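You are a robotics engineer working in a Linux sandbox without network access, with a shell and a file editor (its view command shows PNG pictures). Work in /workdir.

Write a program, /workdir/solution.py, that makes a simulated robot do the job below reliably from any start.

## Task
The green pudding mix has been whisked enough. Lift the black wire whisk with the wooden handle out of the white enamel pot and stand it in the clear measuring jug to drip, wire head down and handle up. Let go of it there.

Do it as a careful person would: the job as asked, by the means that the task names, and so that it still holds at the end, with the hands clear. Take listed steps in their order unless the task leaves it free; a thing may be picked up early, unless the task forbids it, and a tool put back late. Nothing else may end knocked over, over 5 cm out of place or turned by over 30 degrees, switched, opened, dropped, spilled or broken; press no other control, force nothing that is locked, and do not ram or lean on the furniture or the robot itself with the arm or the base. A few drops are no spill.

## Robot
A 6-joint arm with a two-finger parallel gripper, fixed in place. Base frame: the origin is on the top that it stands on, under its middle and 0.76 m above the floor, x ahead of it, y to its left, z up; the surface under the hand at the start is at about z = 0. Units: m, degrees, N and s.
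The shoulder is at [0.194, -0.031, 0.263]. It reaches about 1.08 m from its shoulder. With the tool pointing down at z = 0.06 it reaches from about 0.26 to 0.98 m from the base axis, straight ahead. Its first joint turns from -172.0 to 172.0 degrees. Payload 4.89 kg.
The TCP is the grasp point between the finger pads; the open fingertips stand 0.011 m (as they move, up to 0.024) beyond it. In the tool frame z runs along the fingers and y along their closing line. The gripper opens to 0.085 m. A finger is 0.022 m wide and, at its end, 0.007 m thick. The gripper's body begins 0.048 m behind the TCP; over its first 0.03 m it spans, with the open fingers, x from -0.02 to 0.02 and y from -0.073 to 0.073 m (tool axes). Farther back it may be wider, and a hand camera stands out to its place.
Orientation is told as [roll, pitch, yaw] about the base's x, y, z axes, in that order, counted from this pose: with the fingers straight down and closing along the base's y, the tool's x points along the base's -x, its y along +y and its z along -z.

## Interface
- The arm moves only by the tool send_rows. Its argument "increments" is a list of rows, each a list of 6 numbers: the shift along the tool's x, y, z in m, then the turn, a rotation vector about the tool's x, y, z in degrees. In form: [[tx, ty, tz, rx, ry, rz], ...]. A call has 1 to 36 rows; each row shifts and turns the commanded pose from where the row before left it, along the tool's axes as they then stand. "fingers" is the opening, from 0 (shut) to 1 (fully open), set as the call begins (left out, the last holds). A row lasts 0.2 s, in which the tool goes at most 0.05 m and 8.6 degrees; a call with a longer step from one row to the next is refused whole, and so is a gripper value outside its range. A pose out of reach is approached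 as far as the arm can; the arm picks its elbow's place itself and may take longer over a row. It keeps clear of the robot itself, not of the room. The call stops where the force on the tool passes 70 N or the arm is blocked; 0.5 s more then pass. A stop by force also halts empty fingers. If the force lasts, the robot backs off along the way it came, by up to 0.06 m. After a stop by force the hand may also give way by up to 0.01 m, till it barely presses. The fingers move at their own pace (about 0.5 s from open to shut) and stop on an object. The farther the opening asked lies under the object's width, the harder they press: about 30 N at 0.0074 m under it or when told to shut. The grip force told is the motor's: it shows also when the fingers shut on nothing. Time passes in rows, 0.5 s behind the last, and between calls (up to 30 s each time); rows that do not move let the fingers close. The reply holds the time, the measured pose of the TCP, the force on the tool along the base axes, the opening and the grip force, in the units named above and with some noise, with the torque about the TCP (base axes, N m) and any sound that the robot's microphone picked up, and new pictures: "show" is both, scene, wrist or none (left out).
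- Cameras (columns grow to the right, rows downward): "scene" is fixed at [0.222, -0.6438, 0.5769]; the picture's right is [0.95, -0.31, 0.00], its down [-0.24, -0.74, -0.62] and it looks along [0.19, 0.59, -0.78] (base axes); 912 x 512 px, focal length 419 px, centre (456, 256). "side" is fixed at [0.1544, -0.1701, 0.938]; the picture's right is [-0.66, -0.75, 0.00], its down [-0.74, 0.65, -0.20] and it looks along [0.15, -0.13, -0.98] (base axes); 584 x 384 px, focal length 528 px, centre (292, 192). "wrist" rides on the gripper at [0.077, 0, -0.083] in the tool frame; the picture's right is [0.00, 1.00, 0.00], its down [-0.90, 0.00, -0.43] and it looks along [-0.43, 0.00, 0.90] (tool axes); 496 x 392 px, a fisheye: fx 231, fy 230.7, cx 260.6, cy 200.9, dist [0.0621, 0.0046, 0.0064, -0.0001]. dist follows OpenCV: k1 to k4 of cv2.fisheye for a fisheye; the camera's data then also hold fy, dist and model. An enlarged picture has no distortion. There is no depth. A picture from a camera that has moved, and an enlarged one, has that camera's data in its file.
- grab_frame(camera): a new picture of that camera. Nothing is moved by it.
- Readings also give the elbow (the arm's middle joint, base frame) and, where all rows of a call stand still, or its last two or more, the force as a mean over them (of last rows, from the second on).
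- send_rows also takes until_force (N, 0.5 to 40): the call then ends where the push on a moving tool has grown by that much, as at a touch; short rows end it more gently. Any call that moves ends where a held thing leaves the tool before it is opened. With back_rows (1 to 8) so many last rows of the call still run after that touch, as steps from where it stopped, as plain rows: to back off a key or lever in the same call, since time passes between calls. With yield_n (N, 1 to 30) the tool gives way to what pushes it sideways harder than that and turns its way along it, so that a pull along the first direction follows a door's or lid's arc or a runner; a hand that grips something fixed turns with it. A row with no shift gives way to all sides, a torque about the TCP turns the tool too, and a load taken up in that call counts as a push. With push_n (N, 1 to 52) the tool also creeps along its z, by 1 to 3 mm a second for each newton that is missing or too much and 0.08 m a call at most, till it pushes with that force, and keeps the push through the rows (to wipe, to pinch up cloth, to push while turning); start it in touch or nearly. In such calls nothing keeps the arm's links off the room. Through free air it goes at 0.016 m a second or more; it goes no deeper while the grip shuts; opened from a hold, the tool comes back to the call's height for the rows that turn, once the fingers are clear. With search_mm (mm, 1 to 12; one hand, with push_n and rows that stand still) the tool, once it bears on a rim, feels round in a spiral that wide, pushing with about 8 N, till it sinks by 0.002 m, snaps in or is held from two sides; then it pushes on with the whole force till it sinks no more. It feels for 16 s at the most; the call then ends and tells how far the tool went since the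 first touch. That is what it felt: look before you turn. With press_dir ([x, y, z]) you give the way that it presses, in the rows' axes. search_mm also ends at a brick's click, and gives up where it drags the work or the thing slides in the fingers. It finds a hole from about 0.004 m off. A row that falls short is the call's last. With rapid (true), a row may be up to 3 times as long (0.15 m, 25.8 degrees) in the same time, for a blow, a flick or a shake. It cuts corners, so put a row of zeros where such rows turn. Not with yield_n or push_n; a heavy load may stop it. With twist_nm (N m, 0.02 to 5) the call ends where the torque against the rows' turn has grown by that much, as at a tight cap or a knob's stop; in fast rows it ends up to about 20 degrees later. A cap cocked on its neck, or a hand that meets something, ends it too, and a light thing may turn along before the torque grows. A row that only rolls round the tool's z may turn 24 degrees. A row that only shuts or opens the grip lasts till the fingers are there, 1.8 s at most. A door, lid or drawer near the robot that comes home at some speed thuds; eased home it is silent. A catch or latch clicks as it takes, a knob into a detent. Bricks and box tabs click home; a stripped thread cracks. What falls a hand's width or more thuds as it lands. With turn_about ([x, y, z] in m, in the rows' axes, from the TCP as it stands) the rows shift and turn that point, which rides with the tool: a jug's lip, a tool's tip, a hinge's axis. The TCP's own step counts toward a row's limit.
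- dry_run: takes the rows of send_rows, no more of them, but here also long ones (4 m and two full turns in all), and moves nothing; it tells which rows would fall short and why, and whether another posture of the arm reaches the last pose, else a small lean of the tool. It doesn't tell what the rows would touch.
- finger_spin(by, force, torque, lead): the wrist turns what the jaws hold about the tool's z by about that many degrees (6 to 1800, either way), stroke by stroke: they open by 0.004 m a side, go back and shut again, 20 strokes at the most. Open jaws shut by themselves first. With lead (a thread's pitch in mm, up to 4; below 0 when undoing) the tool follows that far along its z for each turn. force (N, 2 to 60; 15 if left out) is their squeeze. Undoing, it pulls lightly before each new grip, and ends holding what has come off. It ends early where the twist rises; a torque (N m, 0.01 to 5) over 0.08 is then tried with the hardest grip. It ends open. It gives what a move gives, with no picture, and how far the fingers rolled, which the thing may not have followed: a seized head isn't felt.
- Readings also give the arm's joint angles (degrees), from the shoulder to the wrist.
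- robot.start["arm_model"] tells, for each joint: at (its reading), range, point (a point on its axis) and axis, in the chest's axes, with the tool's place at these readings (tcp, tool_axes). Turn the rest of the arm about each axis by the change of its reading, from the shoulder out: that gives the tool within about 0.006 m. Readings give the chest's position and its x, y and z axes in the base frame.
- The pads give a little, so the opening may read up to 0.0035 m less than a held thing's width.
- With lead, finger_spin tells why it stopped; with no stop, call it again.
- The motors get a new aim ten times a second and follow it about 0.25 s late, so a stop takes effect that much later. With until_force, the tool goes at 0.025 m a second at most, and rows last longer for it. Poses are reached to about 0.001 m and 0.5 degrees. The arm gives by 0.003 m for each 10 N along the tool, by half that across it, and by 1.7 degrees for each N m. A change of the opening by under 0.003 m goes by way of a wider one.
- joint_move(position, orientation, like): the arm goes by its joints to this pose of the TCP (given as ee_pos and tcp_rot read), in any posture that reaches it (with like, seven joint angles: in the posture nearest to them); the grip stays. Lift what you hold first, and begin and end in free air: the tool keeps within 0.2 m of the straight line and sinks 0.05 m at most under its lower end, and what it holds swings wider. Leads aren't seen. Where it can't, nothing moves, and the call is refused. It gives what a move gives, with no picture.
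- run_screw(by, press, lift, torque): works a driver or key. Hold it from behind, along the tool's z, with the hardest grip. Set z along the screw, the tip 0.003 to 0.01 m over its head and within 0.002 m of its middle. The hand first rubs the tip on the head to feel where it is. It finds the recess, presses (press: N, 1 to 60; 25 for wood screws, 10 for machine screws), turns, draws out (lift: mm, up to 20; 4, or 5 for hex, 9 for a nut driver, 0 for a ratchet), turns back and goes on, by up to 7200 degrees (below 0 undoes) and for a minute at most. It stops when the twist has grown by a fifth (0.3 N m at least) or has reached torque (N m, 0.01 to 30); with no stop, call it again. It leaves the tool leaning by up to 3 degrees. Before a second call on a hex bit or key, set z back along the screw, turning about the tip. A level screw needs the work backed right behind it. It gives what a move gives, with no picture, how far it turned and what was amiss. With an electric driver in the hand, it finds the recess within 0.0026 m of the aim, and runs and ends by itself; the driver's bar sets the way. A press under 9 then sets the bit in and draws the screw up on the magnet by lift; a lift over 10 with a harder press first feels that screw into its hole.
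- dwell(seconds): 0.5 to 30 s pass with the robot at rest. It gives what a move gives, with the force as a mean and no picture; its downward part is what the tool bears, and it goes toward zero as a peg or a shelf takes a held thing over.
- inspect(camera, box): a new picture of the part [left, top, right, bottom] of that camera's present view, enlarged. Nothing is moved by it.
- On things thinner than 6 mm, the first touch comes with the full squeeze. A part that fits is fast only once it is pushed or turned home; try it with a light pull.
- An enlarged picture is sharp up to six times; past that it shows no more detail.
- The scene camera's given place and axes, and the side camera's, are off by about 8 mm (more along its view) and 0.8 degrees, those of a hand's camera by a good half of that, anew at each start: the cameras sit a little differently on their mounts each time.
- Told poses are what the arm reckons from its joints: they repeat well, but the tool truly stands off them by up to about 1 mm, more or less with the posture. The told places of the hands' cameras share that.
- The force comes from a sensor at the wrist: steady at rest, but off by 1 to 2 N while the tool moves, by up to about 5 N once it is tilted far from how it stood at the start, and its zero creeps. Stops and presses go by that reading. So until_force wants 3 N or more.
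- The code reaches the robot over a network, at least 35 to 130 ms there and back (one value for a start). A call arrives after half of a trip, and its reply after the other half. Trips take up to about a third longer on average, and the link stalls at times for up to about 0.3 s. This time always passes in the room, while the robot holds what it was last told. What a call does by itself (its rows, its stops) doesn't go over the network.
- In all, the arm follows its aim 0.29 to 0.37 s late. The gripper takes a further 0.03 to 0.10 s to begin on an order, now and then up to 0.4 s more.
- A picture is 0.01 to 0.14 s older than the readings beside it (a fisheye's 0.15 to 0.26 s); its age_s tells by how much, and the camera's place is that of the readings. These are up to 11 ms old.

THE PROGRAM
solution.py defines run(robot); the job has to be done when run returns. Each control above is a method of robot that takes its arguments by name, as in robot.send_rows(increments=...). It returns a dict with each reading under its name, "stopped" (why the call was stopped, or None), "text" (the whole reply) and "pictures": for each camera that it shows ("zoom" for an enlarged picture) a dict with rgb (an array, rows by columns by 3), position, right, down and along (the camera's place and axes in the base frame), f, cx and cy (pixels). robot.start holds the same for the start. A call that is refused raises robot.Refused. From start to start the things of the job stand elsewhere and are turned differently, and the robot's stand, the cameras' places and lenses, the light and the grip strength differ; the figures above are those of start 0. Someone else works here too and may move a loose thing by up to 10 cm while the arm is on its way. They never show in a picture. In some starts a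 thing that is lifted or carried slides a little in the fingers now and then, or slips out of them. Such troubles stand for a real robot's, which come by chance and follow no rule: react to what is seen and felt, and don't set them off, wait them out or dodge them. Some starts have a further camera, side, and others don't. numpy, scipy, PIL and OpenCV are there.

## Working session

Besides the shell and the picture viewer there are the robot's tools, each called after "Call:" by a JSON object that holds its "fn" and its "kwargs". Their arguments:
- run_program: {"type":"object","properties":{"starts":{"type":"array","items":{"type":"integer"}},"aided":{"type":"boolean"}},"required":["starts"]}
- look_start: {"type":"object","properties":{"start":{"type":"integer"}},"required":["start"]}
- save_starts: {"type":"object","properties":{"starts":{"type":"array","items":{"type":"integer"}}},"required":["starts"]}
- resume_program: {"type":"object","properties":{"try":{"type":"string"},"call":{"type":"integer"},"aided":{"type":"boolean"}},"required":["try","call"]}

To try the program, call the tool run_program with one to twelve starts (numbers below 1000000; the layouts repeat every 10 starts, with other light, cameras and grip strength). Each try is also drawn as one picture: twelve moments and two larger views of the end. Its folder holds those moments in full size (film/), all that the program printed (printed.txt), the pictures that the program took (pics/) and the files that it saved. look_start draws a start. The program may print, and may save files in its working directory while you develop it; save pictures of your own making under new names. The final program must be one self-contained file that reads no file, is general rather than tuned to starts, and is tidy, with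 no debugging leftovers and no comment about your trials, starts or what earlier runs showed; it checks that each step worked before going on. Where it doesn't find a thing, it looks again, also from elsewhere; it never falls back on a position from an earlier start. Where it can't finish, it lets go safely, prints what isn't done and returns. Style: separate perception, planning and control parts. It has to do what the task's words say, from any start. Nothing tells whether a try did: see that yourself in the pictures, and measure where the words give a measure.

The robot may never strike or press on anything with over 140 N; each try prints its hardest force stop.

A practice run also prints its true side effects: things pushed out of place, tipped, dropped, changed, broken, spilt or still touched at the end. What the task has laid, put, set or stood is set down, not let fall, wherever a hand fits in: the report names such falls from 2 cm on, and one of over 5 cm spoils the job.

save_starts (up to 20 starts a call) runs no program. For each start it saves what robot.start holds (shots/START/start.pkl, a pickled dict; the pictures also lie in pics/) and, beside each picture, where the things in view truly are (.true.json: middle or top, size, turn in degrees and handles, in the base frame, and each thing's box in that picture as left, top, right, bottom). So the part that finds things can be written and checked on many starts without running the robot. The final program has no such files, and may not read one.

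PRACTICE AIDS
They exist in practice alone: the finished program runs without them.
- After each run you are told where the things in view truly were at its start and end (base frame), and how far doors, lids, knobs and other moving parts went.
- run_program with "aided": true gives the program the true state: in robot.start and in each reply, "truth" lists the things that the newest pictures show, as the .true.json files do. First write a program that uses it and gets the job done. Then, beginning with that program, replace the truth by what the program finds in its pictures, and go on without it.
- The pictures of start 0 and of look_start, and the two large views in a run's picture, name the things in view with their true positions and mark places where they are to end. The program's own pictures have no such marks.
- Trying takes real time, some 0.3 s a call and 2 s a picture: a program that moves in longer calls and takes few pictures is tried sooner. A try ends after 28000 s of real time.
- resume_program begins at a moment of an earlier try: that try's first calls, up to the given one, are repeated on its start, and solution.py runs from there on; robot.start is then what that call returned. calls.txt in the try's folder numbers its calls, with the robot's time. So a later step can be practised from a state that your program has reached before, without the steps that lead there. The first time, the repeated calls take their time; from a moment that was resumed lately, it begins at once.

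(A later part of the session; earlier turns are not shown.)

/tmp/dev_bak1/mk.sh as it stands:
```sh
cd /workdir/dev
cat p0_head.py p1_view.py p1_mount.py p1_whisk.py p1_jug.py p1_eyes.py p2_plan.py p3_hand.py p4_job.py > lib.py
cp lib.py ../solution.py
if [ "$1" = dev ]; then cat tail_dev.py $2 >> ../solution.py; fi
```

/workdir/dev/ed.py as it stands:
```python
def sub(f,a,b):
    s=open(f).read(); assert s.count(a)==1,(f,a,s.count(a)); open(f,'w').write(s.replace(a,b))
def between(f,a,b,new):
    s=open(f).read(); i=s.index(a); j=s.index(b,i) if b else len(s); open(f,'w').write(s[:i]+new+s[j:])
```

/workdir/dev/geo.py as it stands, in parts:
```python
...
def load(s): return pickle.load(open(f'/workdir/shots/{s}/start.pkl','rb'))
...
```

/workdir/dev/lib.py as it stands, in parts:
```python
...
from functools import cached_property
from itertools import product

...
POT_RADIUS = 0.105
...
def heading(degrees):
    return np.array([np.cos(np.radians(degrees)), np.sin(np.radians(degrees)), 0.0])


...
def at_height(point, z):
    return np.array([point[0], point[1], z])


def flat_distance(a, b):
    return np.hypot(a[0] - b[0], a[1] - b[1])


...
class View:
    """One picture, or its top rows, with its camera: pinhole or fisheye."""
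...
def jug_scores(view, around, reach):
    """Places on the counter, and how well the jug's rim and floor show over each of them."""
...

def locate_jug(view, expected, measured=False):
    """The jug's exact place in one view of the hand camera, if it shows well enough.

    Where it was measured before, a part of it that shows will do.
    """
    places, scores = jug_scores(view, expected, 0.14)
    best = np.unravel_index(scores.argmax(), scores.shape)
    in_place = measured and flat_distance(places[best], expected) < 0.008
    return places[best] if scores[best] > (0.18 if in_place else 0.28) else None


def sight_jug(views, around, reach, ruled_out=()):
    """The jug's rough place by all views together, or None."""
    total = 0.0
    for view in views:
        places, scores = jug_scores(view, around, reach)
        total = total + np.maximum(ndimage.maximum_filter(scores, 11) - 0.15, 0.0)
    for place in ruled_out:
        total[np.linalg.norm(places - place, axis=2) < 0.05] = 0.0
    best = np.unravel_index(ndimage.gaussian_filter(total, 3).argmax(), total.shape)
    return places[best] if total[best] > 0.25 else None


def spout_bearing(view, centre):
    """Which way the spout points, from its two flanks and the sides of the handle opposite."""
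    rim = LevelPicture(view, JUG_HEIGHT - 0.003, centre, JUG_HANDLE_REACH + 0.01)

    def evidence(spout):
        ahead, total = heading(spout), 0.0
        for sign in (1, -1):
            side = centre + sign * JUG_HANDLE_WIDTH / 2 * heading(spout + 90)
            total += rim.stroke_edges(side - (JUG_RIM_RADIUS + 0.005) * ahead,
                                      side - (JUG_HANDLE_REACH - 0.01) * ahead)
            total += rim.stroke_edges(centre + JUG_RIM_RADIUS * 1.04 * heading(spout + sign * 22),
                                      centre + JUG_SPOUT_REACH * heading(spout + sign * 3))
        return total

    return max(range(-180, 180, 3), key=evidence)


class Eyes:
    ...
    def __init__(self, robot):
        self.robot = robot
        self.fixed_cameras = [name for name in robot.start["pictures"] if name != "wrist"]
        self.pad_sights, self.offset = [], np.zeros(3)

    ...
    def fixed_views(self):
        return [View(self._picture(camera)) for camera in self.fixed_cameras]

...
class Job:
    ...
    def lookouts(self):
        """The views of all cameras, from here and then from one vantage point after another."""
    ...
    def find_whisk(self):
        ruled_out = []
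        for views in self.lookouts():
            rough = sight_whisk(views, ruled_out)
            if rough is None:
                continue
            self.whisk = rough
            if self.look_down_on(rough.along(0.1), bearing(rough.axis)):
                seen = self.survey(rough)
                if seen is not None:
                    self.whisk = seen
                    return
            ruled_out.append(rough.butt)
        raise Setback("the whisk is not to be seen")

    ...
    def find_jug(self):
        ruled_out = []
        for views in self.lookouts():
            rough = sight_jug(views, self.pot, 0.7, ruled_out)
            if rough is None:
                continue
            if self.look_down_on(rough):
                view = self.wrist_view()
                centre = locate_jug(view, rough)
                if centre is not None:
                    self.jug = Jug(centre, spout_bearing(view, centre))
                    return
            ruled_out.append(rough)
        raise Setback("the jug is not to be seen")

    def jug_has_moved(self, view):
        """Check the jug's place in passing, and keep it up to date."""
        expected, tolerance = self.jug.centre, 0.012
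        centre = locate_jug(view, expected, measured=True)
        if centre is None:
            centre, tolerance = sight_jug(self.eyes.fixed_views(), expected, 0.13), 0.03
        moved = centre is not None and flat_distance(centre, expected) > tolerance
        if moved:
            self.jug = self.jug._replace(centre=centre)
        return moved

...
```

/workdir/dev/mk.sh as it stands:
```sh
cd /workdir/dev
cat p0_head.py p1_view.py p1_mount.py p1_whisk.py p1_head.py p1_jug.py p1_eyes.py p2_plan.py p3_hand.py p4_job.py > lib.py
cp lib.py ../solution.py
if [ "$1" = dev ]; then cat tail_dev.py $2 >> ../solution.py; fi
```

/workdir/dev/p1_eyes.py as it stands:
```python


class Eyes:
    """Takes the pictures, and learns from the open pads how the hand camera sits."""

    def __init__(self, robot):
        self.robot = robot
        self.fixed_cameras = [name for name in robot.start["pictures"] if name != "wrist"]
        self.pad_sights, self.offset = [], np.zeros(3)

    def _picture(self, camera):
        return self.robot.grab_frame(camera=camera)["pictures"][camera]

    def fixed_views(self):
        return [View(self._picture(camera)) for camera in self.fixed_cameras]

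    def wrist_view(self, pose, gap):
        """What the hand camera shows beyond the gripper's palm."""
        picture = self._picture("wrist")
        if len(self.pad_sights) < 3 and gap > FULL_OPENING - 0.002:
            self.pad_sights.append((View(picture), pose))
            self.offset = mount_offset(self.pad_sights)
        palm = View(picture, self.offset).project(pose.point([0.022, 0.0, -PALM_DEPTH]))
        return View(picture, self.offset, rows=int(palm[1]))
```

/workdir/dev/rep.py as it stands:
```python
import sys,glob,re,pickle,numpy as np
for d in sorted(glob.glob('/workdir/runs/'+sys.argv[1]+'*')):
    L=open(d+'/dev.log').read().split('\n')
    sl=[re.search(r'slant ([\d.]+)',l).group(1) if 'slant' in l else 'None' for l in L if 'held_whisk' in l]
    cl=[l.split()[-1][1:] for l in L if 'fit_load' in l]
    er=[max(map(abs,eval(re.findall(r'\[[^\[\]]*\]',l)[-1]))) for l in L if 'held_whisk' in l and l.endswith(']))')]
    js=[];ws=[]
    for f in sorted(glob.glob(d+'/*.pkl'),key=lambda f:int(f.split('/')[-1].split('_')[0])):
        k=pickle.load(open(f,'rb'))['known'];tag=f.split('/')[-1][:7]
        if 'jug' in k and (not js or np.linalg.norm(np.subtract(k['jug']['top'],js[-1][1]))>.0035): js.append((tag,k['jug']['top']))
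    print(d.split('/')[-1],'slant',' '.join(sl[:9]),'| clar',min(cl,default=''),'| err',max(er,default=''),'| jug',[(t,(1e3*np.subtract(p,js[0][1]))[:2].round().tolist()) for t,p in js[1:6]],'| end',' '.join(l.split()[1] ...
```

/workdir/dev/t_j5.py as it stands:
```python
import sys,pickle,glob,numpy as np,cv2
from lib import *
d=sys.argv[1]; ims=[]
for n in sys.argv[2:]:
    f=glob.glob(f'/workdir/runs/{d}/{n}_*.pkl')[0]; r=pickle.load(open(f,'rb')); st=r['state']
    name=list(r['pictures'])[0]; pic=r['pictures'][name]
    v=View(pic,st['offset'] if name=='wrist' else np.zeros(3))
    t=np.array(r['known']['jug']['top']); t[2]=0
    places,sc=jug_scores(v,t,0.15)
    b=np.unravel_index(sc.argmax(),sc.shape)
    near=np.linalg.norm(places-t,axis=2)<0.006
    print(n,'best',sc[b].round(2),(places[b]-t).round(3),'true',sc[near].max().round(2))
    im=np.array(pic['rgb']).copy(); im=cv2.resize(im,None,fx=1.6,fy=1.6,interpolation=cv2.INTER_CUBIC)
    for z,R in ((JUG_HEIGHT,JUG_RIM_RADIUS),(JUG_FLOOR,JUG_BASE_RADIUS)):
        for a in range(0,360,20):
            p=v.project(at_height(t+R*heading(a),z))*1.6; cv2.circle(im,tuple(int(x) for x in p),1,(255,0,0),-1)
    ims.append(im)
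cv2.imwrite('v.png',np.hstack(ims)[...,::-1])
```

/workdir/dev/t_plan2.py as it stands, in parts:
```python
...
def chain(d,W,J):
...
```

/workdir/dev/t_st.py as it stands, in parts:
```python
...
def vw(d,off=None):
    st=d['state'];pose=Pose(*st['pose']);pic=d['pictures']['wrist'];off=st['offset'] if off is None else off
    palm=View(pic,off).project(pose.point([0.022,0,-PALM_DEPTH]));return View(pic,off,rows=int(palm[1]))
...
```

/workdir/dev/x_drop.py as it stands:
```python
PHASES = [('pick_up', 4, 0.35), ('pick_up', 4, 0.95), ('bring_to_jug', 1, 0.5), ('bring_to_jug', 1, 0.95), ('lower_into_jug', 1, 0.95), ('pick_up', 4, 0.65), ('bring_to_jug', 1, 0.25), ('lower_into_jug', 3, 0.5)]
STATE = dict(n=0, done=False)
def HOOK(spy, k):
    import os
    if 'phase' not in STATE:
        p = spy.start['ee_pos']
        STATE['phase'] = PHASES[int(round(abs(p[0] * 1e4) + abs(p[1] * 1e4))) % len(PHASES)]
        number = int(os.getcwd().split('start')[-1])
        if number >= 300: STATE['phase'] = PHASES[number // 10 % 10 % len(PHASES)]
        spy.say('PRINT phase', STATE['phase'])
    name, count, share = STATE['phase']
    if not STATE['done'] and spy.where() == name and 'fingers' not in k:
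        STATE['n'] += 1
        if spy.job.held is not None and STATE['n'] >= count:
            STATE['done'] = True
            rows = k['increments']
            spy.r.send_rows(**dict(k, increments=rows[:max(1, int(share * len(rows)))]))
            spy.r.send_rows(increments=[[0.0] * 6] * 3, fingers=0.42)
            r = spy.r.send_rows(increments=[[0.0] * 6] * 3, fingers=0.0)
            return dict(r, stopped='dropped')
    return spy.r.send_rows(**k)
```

```bash
cd /workdir; python3 dev/rep.py 016; grep -v "^  move" runs/016_start19/dev.log | cut -c1-160 | head -50; cd dev; python3 t_st3.py 016
```

```text
016_start10 slant 25.0 25.0 22.5 22.5 22.5 | clar .16 | err 2.4 | jug [] | end s24.6/.93 t24.3/.96 t24.4/.93 s61.2/.88 []
016_start11 slant 41.5 41.5 41.5 41.4 41.3 | clar .17 | err 2.0 | jug [] | end s23.8/.91 t23.6/.89 t23.7/.77 s62.5/.85 []
016_start12 slant 41.7 38.9 38.0 37.9 38.0 | clar .17 | err 2.3 | jug [] | end s24.2/.92 t24.0/.80 t24.0/.71 s62.4/.84 []
016_start13 slant 34.1 34.0 34.0 34.0 34.0 | clar .17 | err 3.4 | jug [] | end s23.6/.94 t23.4/.83 t23.5/.84 s58.0/.71 []
016_start14 slant 42.0 37.4 37.5 37.4 37.4 | clar .13 | err 3.8 | jug [] | end s24.1/.97 t23.9/.94 t24.0/.98 s62.7/.84 []
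016_start15 slant 34.4 34.7 34.7 34.6 34.5 | clar .10 | err 1.9 | jug [] | end s24.2/.97 t24.1/.94 t24.2/.00 s60.7/.89 []
016_start16 slant 34.5 34.7 34.8 34.6 34.6 | clar .17 | err 3.3 | jug [] | end s24.8/.95 t24.8/.00 t24.9/.96 s62.4/.78 []
016_start18 slant 35.0 35.1 35.3 35.3 35.2 | clar .12 | err 4.8 | jug [] | end s24.4/.92 t24.2/.96 t24.2/.91 s67.8/.78 []
016_start19 slant 29.3 29.5 29.5 29.5 29.5 | clar .14 | err 1.8 | jug [] | end s23.8/.98 s23.6/.97 s24.2/.97 t24.1/.93 t24.2/.96 s62.1/.83 ['Setback: the jug is not to be seen.', 'Setback: the jug is not to be seen.']
016_start7 slant 41.8 42.1 42.1 42.0 41.8 | clar .12 | err 5.5 | jug [] | end s23.7/.95 t23.6/.87 t23.6/.87 s58.7/.91 []
01 mount_offset 0.2s [-1.5, 1.2, -0.6]
03 sight_whisk 0.9s ('elev 24.6', [-2.9, 8.5, -1.8], ([0.15, 0.383, 0.083], -22.0, 25))
04 mount_offset 0.3s [-1.5, 1.2, -0.6]
05 mount_offset 0.4s [-1.5, 1.2, -0.6]
05 survey_whisk 1.0s (('elev 23.8', [-1.1, -0.5, -2.6], ([0.15, 0.383, 0.083], -22.0, 25)), 'agree 0.98')
08 sight_jug 2.3s ([0.065, 0.426], [-455.3, 233.7])
09 locate_jug 0.1s None
12 sight_jug 2.4s None
15 sight_jug 2.3s None
18 sight_jug 2.1s None
21 sight_jug 2.1s None
24 sight_jug 2.1s None
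27 sight_jug 2.1s None
PRINT Setback: the jug is not to be seen.
30 sight_whisk 0.9s ('elev 24.6', [-3.3, 8.5, -1.9], ([0.15, 0.383, 0.083], -22.0, 25))
32 survey_whisk 0.9s (('elev 23.6', [-1.2, -0.3, -2.5], ([0.15, 0.383, 0.083], -22.0, 25)), 'agree 0.97')
35 sight_jug 2.0s ([0.064, 0.426], [-455.5, 234.0])
36 locate_jug 0.1s None
39 sight_jug 2.2s None
42 sight_jug 2.3s None
45 sight_jug 2.1s None
48 sight_jug 1.7s None
51 sight_jug 2.0s None
54 sight_jug 2.0s None
PRINT Setback: the jug is not to be seen.
57 sight_whisk 0.8s ('elev 24.6', [-3.3, 8.7, -1.9], ([0.15, 0.383, 0.083], -22.0, 25))
59 survey_whisk 0.7s (('elev 24.2', [-1.1, -0.7, -2.3], ([0.15, 0.383, 0.083], -22.0, 25)), 'agree 0.97')
62 sight_jug 1.8s ([0.065, 0.427], [-455.1, 235.2])
63 locate_jug 0.1s None
66 sight_jug 2.2s ([0.507, 0.201], [-13.1, 9.2])
67 locate_jug 0.1s ([0.519, 0.194], [-0.6, 1.7])
68 track_whisk 0.1s (('elev 24.1', [-2.2, 0.7, -1.9], ([0.15, 0.383, 0.083], -22.0, 25)), 'agree 0.93')
68 locate_jug 0.1s None
70 sight_jug 0.1s None
71 track_whisk 0.1s (('elev 24.2', [-2.4, 0.9, -1.9], ([0.15, 0.383, 0.083], -22.0, 25)), 'agree 0.96')
72 fit_load 0.8s clarity 0.17
72 held_whisk 0.8s ([-17.9, -0.2, -35.5], 'slant 29.3', 'tip', [129.9, -0.7, 227.9], ('elev 60.5', [-0.4, -0.6, -0.5]))
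72 plan_placing 0.4s Placing(yaw=-45, lean_to=-45, first_lean=np.float64(29.30428008394861), stand_off=array([0.00958713, 0.10958142, 0.        ]))
73 fit_load 0.8s clarity 0.18
73 held_whisk 0.8s ([-18.2, -0.1, -34.4], 'slant 29.5', 'tip', [130.5, -0.8, 228.5], ('elev 60.4', [-0.9, -0.2, -1.8]))
73 locate_jug 0.1s ([0.518, 0.194], [-2.1, 2.2])
74 fit_load 0.8s clarity 0.16
74 held_whisk 0.8s ([-18.6, -1.3, -34.5], 'slant 29.5', 'tip', [130.1, -1.2, 228.3], ('elev 89.8', [0.2, -1.2, -1.2]))
74 locate_jug 0.1s ([0.518, 0.193], [-1.6, 0.7])
75 fit_load 0.7s clarity 0.17
75 held_whisk 0.7s ([-18.8, -0.5, -34.2], 'slant 29.5', 'tip', [130.0, -1.0, 228.5], ('elev 89.9', [-0.4, -1.4, -1.4]))
75 locate_jug 0.1s ([0.518, 0.193], [-1.6, 0.7])
76 fit_load 0.8s clarity 0.14
76 held_whisk 0.8s ([-18.7, -0.9, -34.3], 'slant 29.5', 'tip', [129.9, -1.3, 228.6], ('elev 89.9', [0.1, -1.4, -1.8]))
76 locate_jug 0.1s ([0.52, 0.195], [0.4, 2.7])
016_start10 25.7 [ 1.6  2.2 -2.9] e-1.7 a0.92 | 24.7 [ 1.8  2.4 -1.6] e-1.9 a0.93 | 25.5 [ 1.6  2.2 -3.1] e-1.6 a0.92 | 25.2 [ 1.7  2.2 -2. ] e-2.1 a0.93
016_start11 25.8 [ 0.1  0.5 -6.3] e-2.6 a0.97 | 24.0 [ 0.6  0.3 -2.9] e-2.3 a0.88 | 25.4 [ 0.2  0.5 -6.1] e-2.6 a0.98 | 24.1 [ 0.5  0.2 -2.7] e1.2 a0.90
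016_start12 25.3 [-1.6  0.1 -4.1] e-1.7 a0.93 | 24.2 [-1.1  0.  -2.3] e-2.0 a0.92 | 25.3 [-1.6  0.1 -4.5] e-1.6 a0.93 | 24.8 [-1.4 -0.  -3. ] e-2.1 a0.92
016_start13 25.4 [-1.2 -1.  -7.7] e-1.3 a0.98 | 23.7 [-1.6 -0.6 -4.8] e-1.8 a0.94 | 25.4 [-1.2 -1.  -8.3] e-1.2 a0.98 | 25.1 [-1.3 -0.9 -6.8] e-1.6 a0.97
016_start14 26.0 [-0.7 -2.3 -6.7] e-2.1 a0.96 | 24.1 [-0.1 -2.6 -3.5] e-2.4 a0.92 | 25.8 [-0.7 -2.4 -6.7] e-2.0 a0.96 | 24.8 [-0.4 -2.4 -4.5] e-2.6 a0.93
016_start15 25.3 [ 3.3 -0.1 -3.8] e-2.3 a0.96 | 24.3 [ 3.5 -0.3 -2.1] e-2.6 a0.97 | 25.4 [ 3.2 -0.1 -4.3] e-2.2 a0.96 | 24.6 [ 3.4 -0.2 -2.4] e-2.8 a0.97
016_start16 26.4 [-3.8 -1.8 -4.4] e-2.3 a0.97 | 24.8 [-3.4 -1.3 -1.7] e-2.5 a0.96 | 26.5 [-3.9 -1.8 -4.7] e-2.3 a0.97 | 25.5 [-3.7 -1.6 -2.6] e-2.7 a0.96
016_start18 24.9 [-0.4  0.7 -2.1] e1.3 a0.90 | 24.4 [-0.3  0.9 -1.2] e1.1 a0.93 | 24.8 [-0.3  0.7 -2.7] e1.5 a0.92 | 25.1 [-0.4  0.6 -2.6] e1.5 a0.91
016_start19 24.6 [-0.9 -0.7 -3.8] e-1.7 a0.94 | 23.9 [-1.1 -0.5 -2.8] e-1.9 a0.97 | 24.5 [-0.9 -0.8 -4.1] e-1.5 a0.94 | 24.0 [-1.  -0.5 -2.7] e-2.1 a0.98
016_start19 24.0 [-1.1 -0.4 -3.1] e-1.7 a0.97 | 23.6 [-1.2 -0.3 -2.6] e-1.9 a0.97 | 23.8 [-1.1 -0.4 -3.4] e-1.6 a0.97 | 23.5 [-1.2 -0.2 -2. ] e-2.2 a0.97
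016_start19 25.1 [-0.8 -0.9 -3.7] e-1.8 a0.98 | 24.3 [-1.1 -0.7 -2.5] e-2.1 a0.98 | 25.1 [-0.8 -1.  -4.1] e-1.7 a0.96 | 24.6 [-0.9 -0.8 -2.7] e-2.2 a0.97
016_start7 25.5 [ 1.9  0.9 -5.8] e-1.7 a0.95 | 23.7 [ 2.5  0.1 -3.3] e-1.8 a0.95 | 25.3 [ 1.9  0.9 -5.9] e-1.6 a0.96 | 25.1 [ 2.1  0.7 -4.9] e-2.0 a0.95
```

View /workdir/runs/016_start19/film.png

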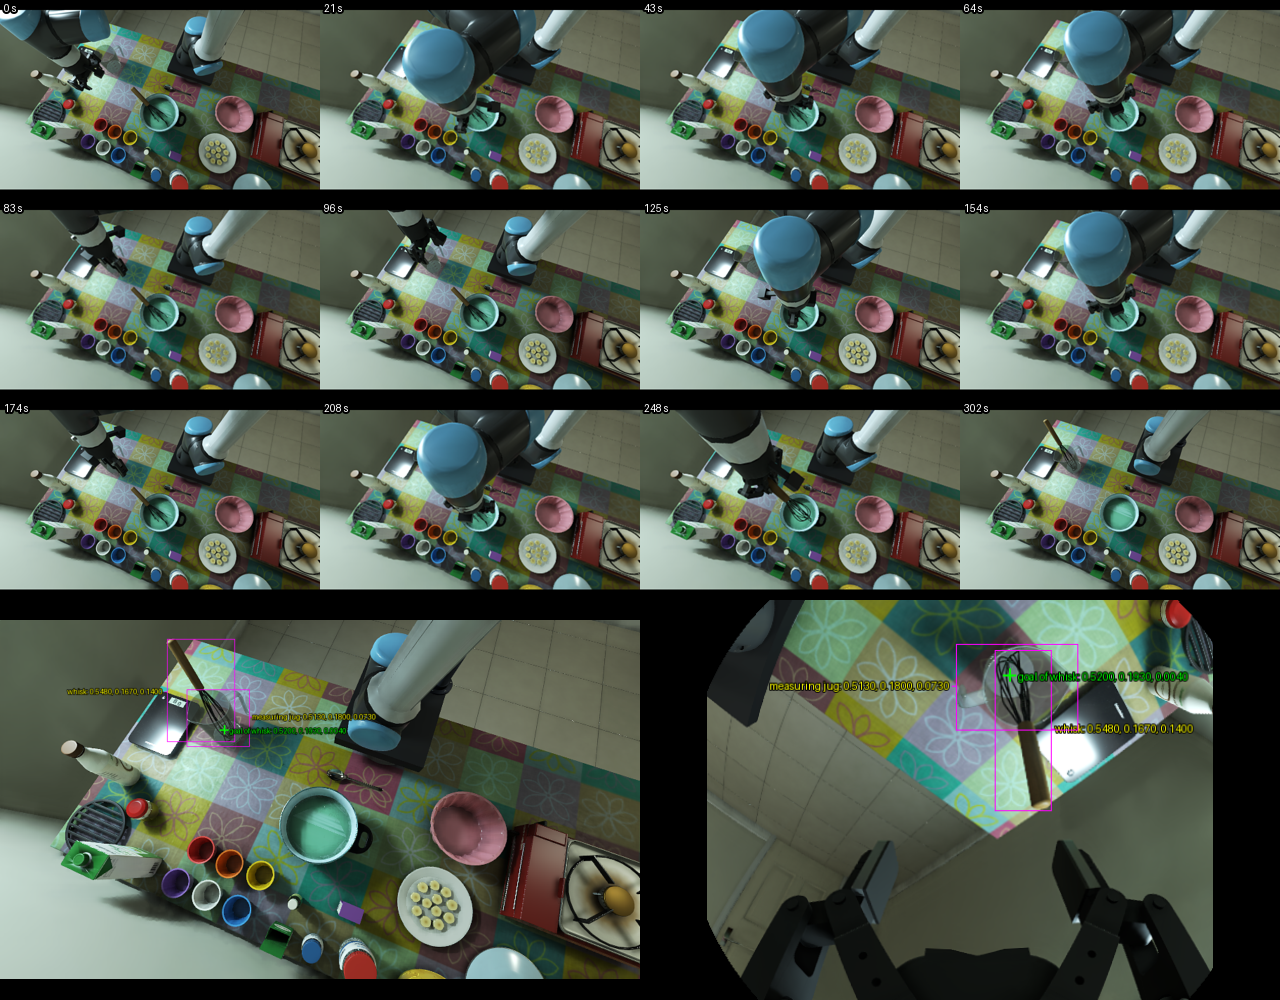

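```bash
cd /workdir/dev; cat > t_j6.py <<'E'
import sys,pickle,glob,numpy as np,cv2
from lib import *
from t_st import vw
d=sys.argv[1]
fs=sorted(glob.glob(f'/workdir/runs/{d}/*.pkl'),key=lambda f:int(f.split('/')[-1].split('_')[0]))
t=np.array(pickle.load(open(fs[-1],'rb'))['known']['jug']['top']);t[2]=0
for f in fs[:30]:
    r=pickle.load(open(f,'rb')); st=r['state']
    for name,pic in r['pictures'].items():
        v=vw(r) if name=='wrist' and st else View(pic)
        places,sc=jug_scores(v,t,0.5)
        b=np.unravel_index(sc.argmax(),sc.shape)
        near=np.linalg.norm(places-t,axis=2)<0.02
        print(f.split('/')[-1],name,v.position.round(2),'best',sc[b].round(2),(places[b]-t).round(2),'true',sc[near].max().round(2))
E
python3 t_j6.py 016_start19; python3 t_j5.py 016_start19 07 08
```

```text
00_start.pkl scene [0.1 0.5 0.7] best 0.44 [-0.  0.  0.] true 0.44
00_start.pkl wrist [0.3 0.4 0.3] best 0.41 [-0.  0.  0.] true 0.41
00_start.pkl side [-0.1  0.4  1.2] best 0.33 [-0.  0.  0.] true 0.33
01_find_whisk_wrist.pkl wrist [0.3 0.4 0.4] best 0.39 [-0.  0.  0.] true 0.39
02_find_whisk_scene.pkl scene [0.1 0.5 0.7] best 0.45 [-0.  0.  0.] true 0.45
03_find_whisk_side.pkl side [-0.1  0.4  1.2] best 0.38 [-0.  0.  0.] true 0.38
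04_find_whisk_wrist.pkl wrist [0.2 0.4 0.4] best 0.27 [-0.2  0.4  0. ] true 0.12
05_find_whisk_wrist.pkl wrist [0.2 0.4 0.4] best 0.21 [-0.3  0.5  0. ] true 0.13
06_find_jug_wrist.pkl wrist [0.2 0.4 0.4] best 0.21 [-0.2  0.5  0. ] true 0.13
07_find_jug_scene.pkl scene [0.1 0.5 0.7] best 0.33 [-0.5  0.2  0. ] true 0.32
08_find_jug_side.pkl side [-0.1  0.4  1.2] best 0.23 [-0.5  0.2  0. ] true 0.19
09_find_jug_wrist.pkl wrist [0.1 0.4 0.4] best 0.22 [-0.3  0.4  0. ] true 0.13
10_find_jug_wrist.pkl wrist [0.2 0.4 0.4] best 0.24 [-0.4  0.2  0. ] true 0.0
11_find_jug_scene.pkl scene [0.1 0.5 0.7] best 0.36 [-0.  0.  0.] true 0.36
12_find_jug_side.pkl side [-0.1  0.4  1.2] best 0.35 [-0.4 -0.2  0. ] true 0.13
13_find_jug_wrist.pkl wrist [0.1 0.4 0.4] best 0.26 [-0.4  0.2  0. ] true 0.11
14_find_jug_scene.pkl scene [0.1 0.5 0.7] best 0.3 [-0.5  0.2  0. ] true 0.07
15_find_jug_side.pkl side [-0.1  0.4  1.2] best 0.33 [-0.4 -0.2  0. ] true 0.05
16_find_jug_wrist.pkl wrist [0.2 0.4 0.4] best 0.27 [-0.2  0.4  0. ] true 0.0
17_find_jug_scene.pkl scene [0.1 0.5 0.7] best 0.32 [-0.5  0.2  0. ] true 0.22
18_find_jug_side.pkl side [-0.1  0.4  1.2] best 0.35 [-0.4 -0.2  0. ] true 0.14
19_find_jug_wrist.pkl wrist [0.1 0.4 0.4] best 0.28 [-0.2  0.4  0. ] true 0.16
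20_find_jug_scene.pkl scene [0.1 0.5 0.7] best 0.33 [-0.5  0.2  0. ] true 0.06
21_find_jug_side.pkl side [-0.1  0.4  1.2] best 0.37 [-0.4 -0.2  0. ] true 0.07
22_find_jug_wrist.pkl wrist [0.3 0.3 0.4] best 0.36 [-0.  0.  0.] true 0.36
23_find_jug_scene.pkl scene [0.1 0.5 0.7] best 0.33 [-0.5  0.2  0. ] true 0.11
24_find_jug_side.pkl side [-0.1  0.4  1.2] best 0.28 [-0.  -0.1  0. ] true 0.03
25_find_jug_wrist.pkl wrist [0.3 0.3 0.4] best 0.28 [-0.2  0.2  0. ] true 0.23
26_find_jug_scene.pkl scene [0.1 0.5 0.7] best 0.33 [-0.5  0.2  0. ] true 0.27
27_find_jug_side.pkl side [-0.1  0.4  1.2] best 0.23 [-0.5  0.2  0. ] true 0.11
28_find_whisk_wrist.pkl wrist [0.3 0.3 0.4] best 0.29 [-0.2  0.2  0. ] true 0.24
29_find_whisk_scene.pkl scene [0.1 0.5 0.7] best 0.33 [-0.5  0.2  0. ] true 0.3
07 best 0.32 [-0.015  0.007  0.   ] true 0.11
08 best 0.19 [-0.107  0.041  0.   ] true 0.17Traceback (most recent call last):
  File "/workdir/dev/t_j5.py", line 18, in <module>
    cv2.imwrite('v.png',np.hstack(ims)[...,::-1])
                        ~~~~~~~~~^^^^^
    return _nx.concatenate(arrs, 1, dtype=dtype, casting=casting)
           ~~~~~~~~~~~~~~~^^^^^^^^^^^^^^^^^^^^^^^^^^^^^^^^^^^^^^^
ValueError: all the input array dimensions except for the concatenation axis must match exactly, but along dimension 0, the array at index 0 has size 819 and the array at index 1 has size 614
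```

View /workdir/runs/016_start19/pics/000_scene.png

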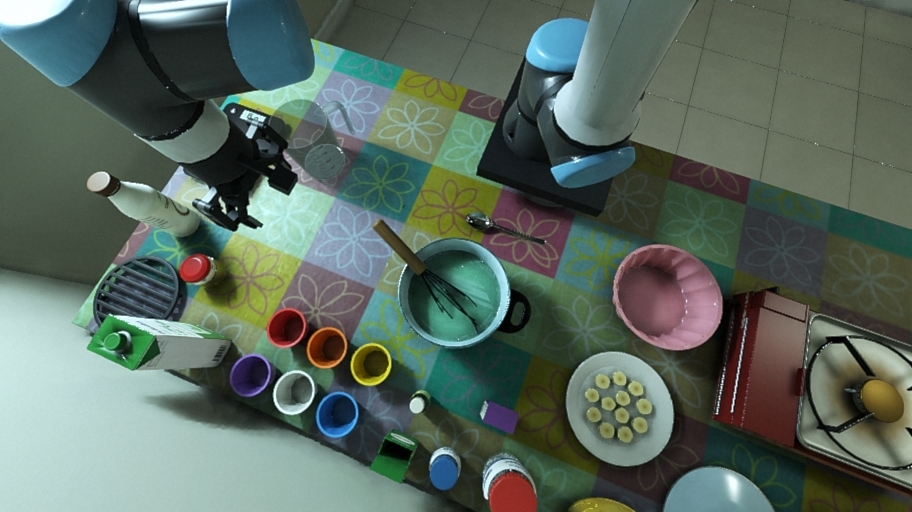

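```bash
cd /workdir/dev; cat > t_j7.py <<'E'
import sys,pickle,glob,numpy as np,cv2
from lib import *
from t_st import vw
from collections import defaultdict
T=defaultdict(list);F=[]
for d in sorted(glob.glob('/workdir/runs/0*')):
    fs=sorted(glob.glob(d+'/*wrist.pkl'),key=lambda f:int(f.split('/')[-1].split('_')[0]))
    if not fs: continue
    allf=sorted(glob.glob(d+'/*.pkl'),key=lambda f:int(f.split('/')[-1].split('_')[0]))
    try:
        k=pickle.load(open(allf[-1],'rb'))['known']
    except Exception as e: continue
    if 'jug' not in k: continue
    for f in fs[:16]:
        r=pickle.load(open(f,'rb')); st=r.get('state')
        if not st or 'offset' not in st: continue
        t=np.array(r['known'].get('jug',k['jug'])['top']);t[2]=0
        v=vw(r); tag=r['tag']
        under=at_height(v.position,0)
        places,sc=jug_scores(v,under,0.25)
        near=np.linalg.norm(places-t,axis=2)
        if flat_distance(under,t)<0.2 and v.position[2]>0.3:
            T[tag+('_held' if st['held'] else '')+('' if flat_distance(under,t)<0.06 else '_off')].append((round(float(sc[near<0.006].max(initial=0)),2),d[-12:]+f.split('/')[-1][:3]))
        if v.position[2]>0.3:
            s=sc*(near>0.03); b=np.unravel_index(s.argmax(),s.shape); F.append((round(float(s[b]),2),d[-12:]+f.split('/')[-1][:12],round(flat_distance(places[b],under),2),round(near[b],2)))
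for k,v in T.items(): v.sort(); print(k,len(v),v[:5],v[len(v)//2][0])
F.sort(reverse=True); print(len(F)); print(*F[:15],sep='\n')
E
time python3 t_j7.py
```

```text
Traceback (most recent call last):
  File "/workdir/dev/t_j7.py", line 9, in <module>
    allf=sorted(glob.glob(d+'/*.pkl'),key=lambda f:int(f.split('/')[-1].split('_')[0]))
  File "/workdir/dev/t_j7.py", line 9, in <lambda>
    allf=sorted(glob.glob(d+'/*.pkl'),key=lambda f:int(f.split('/')[-1].split('_')[0]))
                                                   ~~~^^^^^^^^^^^^^^^^^^^^^^^^^^^^^^^^
ValueError: invalid literal for int() with base 10: 'head.pkl'

real	0m32.012s
user	0m31.477s
sys	0m0.660s
```

```bash
cd /workdir/dev; sed -i "s#allf=sorted(glob.glob(d+'/\*.pkl')#allf=sorted(glob.glob(d+'/[0-9]*.pkl')#" t_j7.py; time python3 t_j7.py
```

```text
find_whisk_wrist_off 49 [(0.04, '009_start11101_'), (0.2, '011_start20616_'), (0.25, '011_start20401_'), (0.25, '013_start20401_'), (0.26, '014_start36329_')] 0.61
find_jug_wrist 67 [(0.47, '011_start20620_'), (0.49, '011_start20123_'), (0.5, '011_start20623_'), (0.51, '011_start20120_'), (0.59, '013_start20421_')] 0.7
bring_to_jug_wrist_held_off 54 [(0.11, 's/015_start719_'), (0.13, 's/015_start729_'), (0.24, 's/015_start716_'), (0.25, 's/015_start715_'), (0.38, 's/015_start732_')] 0.56
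lower_into_jug_wrist_held_off 97 [(0.0, '006_start10135_'), (0.03, 's/015_start416_'), (0.07, '006_start10421_'), (0.07, '009_start11416_'), (0.09, '006_start10121_')] 0.34
check_result_wrist 13 [(0.39, 's/015_start019_'), (0.39, 's/015_start020_'), (0.41, '009_start11019_'), (0.42, '/016_start1019_'), (0.43, '/016_start1020_')] 0.47
approach_whisk_wrist_off 51 [(0.11, '009_start11109_'), (0.11, '009_start11110_'), (0.11, 's/015_start710_'), (0.12, '007_start10112_'), (0.13, '007_start10110_')] 0.22
check_result_wrist_off 62 [(0.31, 's/015_start321_'), (0.33, '/016_start1321_'), (0.35, 's/015_start021_'), (0.37, 's/015_start426_'), (0.38, '/016_start1021_')] 0.51
attempt_wrist_held_off 8 [(0.34, '008_start10019_'), (0.35, '008_start10021_'), (0.39, '008_start10023_'), (0.41, '008_start10024_'), (0.42, '008_start10026_')] 0.42
find_whisk_wrist 18 [(0.49, '011_start20619_'), (0.5, '011_start20119_'), (0.57, '013_start31601_'), (0.61, '/016_start1101_'), (0.61, '009_start10920_')] 0.68
find_jug_wrist_off 33 [(0.43, '014_start33021_'), (0.56, '009_start10924_'), (0.58, '014_start31117_'), (0.62, '/016_start1409_'), (0.62, '013_start20022_')] 0.71
bring_to_jug_wrist_held 1 [(0.21, 's/015_start726_')] 0.21
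844
(0.36, '/016_start1201_find_whis', np.float64(0.26), np.float64(0.29))
(0.33, 's/015_start916_lower_int', np.float64(0.22), np.float64(0.15))
(0.33, '013_start20018_find_whis', np.float64(0.03), np.float64(0.45))
(0.33, '011_start20021_find_whis', np.float64(0.02), np.float64(0.46))
(0.33, '009_start10916_lower_int', np.float64(0.23), np.float64(0.15))
(0.32, '013_start32927_find_jug_', np.float64(0.26), np.float64(0.37))
(0.32, '013_start32913_pick_up_w', np.float64(0.01), np.float64(0.5))
(0.32, '011_start20031_find_whis', np.float64(0.05), np.float64(1.09))
(0.32, '/016_start1014_pick_up_w', np.float64(0.01), np.float64(0.45))
(0.31, '013_start20017_find_whis', np.float64(0.05), np.float64(1.09))
(0.31, '011_start20326_find_whis', np.float64(0.28), np.float64(0.27))
(0.31, '007_start10817_bring_to_', np.float64(0.16), np.float64(0.19))
(0.3, 's/015_start901_find_whis', np.float64(0.15), np.float64(0.83))
(0.3, '013_start32926_find_whis', np.float64(0.26), np.float64(0.37))
(0.3, '013_start20029_find_whis', np.float64(0.13), np.float64(0.43))
real	3m15.038s
user	3m10.663s
sys	0m4.090s
```

```bash
cd /workdir/dev; cat > e2.py <<'E'
from ed import *
between('p1_jug.py','def locate_jug','def spout_bearing','''def locate_jug(view, expected, measured=False):
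    """The jug's exact place in one view of the hand camera, if it shows well enough.

    In the place where it was measured before, a part of it will do.
    """
    places, scores = jug_scores(view, expected, 0.14)
    if measured:
        scores += 0.18 * (np.linalg.norm(places - expected, axis=2) < 0.008)
    best = np.unravel_index(scores.argmax(), scores.shape)
    return places[best] if scores[best] > 0.38 else None


def sight_jug(views, around, reach, least, ruled_out=()):
    """The jug's rough place by all views together, outside the (place, radius) ruled out, or None."""
    total = 0.0
    for view in views:
        places, scores = jug_scores(view, around, reach)
        total = total + np.maximum(ndimage.maximum_filter(scores, 11) - 0.15, 0.0)
    for place, radius in ruled_out:
        total[np.linalg.norm(places - place, axis=2) < radius] = 0.0
    best = np.unravel_index(ndimage.gaussian_filter(total, 3).argmax(), total.shape)
    return places[best] if total[best] > least else None


''')
sub('p4_job.py','''        ruled_out = []
        for views in self.lookouts():
            rough = sight_jug(views, self.pot, 0.7, ruled_out)''','''        ruled_out = [(self.pot, POT_RADIUS)]
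        for views in chain([self.eyes.first_views], self.lookouts()):
            rough = sight_jug(views, self.pot, 0.7, 0.15, ruled_out)''')
sub('p4_job.py','ruled_out.append(rough)\n','ruled_out.append((rough, 0.05))\n')
sub('p4_job.py','sight_jug(self.eyes.fixed_views(), expected, 0.13), 0.03','sight_jug(self.eyes.fixed_views(), expected, 0.13, 0.25), 0.03')
sub('p1_eyes.py','''        self.pad_sights, self''','''        self.first_views = [View(picture) for picture in robot.start["pictures"].values()]
        self.pad_sights, self''')
sub('p0_head.py','from itertools import product','from itertools import chain, product')
E
python3 e2.py; sh mk.sh dev; ls ../shots | tr '\n' ' '; cat data.py; cat > t_j8.py <<'E'
import sys,pickle,glob,json,numpy as np
from lib import *
res=[]
srcs=[]
for d in sorted(glob.glob('/workdir/shots/*')):
    st=pickle.load(open(d+'/start.pkl','rb')); srcs.append((d,st,int(d.split('/')[-1])%10))
J={0:(.242,-.437),1:(.281,.285),2:(.265,.301),3:(.577,-.215),4:(.079,-.286),5:(.129,-.337),6:(.43,.007),7:(.141,-.285),8:(.296,.133),9:(.52,.192)}
W={0:(.326,-.075,-112),1:(.532,.246,-157),2:(.517,.261,-157),3:(.448,.013,-67),4:(.199,-.579,113),5:(.234,-.695,113),6:(.672,.211,-157),7:(.219,-.559,113),8:(.499,.279,-157),9:(.15,.383,-22)}
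for d,st,k in srcs:
    pot=np.array([*W[k][:2],0])-0.068*heading(W[k][2])
    out=[]
    for names in (('scene','wrist','side'),('scene','wrist')):
        r=sight_jug([View(st['pictures'][n]) for n in names if n in st['pictures']],pot,0.7,0.15,[(pot,POT_RADIUS)])
        out.append(None if r is None else int(1e3*flat_distance(r,J[k])))
    print(d.split('/')[-1],out,end='; ',flush=True)
E
time python3 t_j8.py
```

```text
0 1 10 11 12 13 14 15 16 17 18 19 2 3 4 40 41 42 43 44 45 46 47 48 49 5 50 51 52 53 54 55 56 57 58 59 6 7 8 9 import pickle,glob,json,numpy as np,os
def frames(pattern):
    for f in sorted(glob.glob('/workdir/runs/'+pattern+'.pkl')):
        d=pickle.load(open(f,'rb'));yield f,d
def shots():
    from geo import load,truth
    for s in sorted(int(x) for x in os.listdir('/workdir/shots')):
        d=load(s);d['known']=truth(s);d['tag']='start';yield f'shot{s}',d
0 [8, 10]; 1 [12, 12]; 10 [5, 3]; 11 [8, 8]; 12 [4, 7]; 13 [6, 15]; 14 [7, 3]; 15 [8, 8]; 16 [5, 3]; 17 [7, 7]; 18 [3, 3]; 19 [12, 12]; 2 [9, 15]; 3 [3, 5]; 4 [1, 7]; 40 [5, 3]; 41 [4, 8]; 42 [1, 1]; 43 [3, 7]; 44 [4, 1]; 45 [4, 6]; 46 [3, 5]; 47 [6, 5]; 48 [6, 9]; 49 [7, 5]; 5 [4, 8]; 50 [4, 2]; 51 [8, 11]; 52 [3, 5]; 53 [1, 3]; 54 [11, 22]; 55 [8, 10]; 56 [5, 4]; 57 [5, 4]; 58 [6, 2]; 59 [11, 11]; 6 [4, 5]; 7 [5, 14]; 8 [2, 3]; 9 [3, 10]; 
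real	2m9.731s
user	2m10.102s
sys	0m1.933s
```

```bash
cd /workdir; cp dev/p*.py /tmp/; mkdir -p dev/bak3; cp dev/p*.py dev/bak3/; sh dev/mk.sh dev x_drop.py
```

```text
(no output)
```

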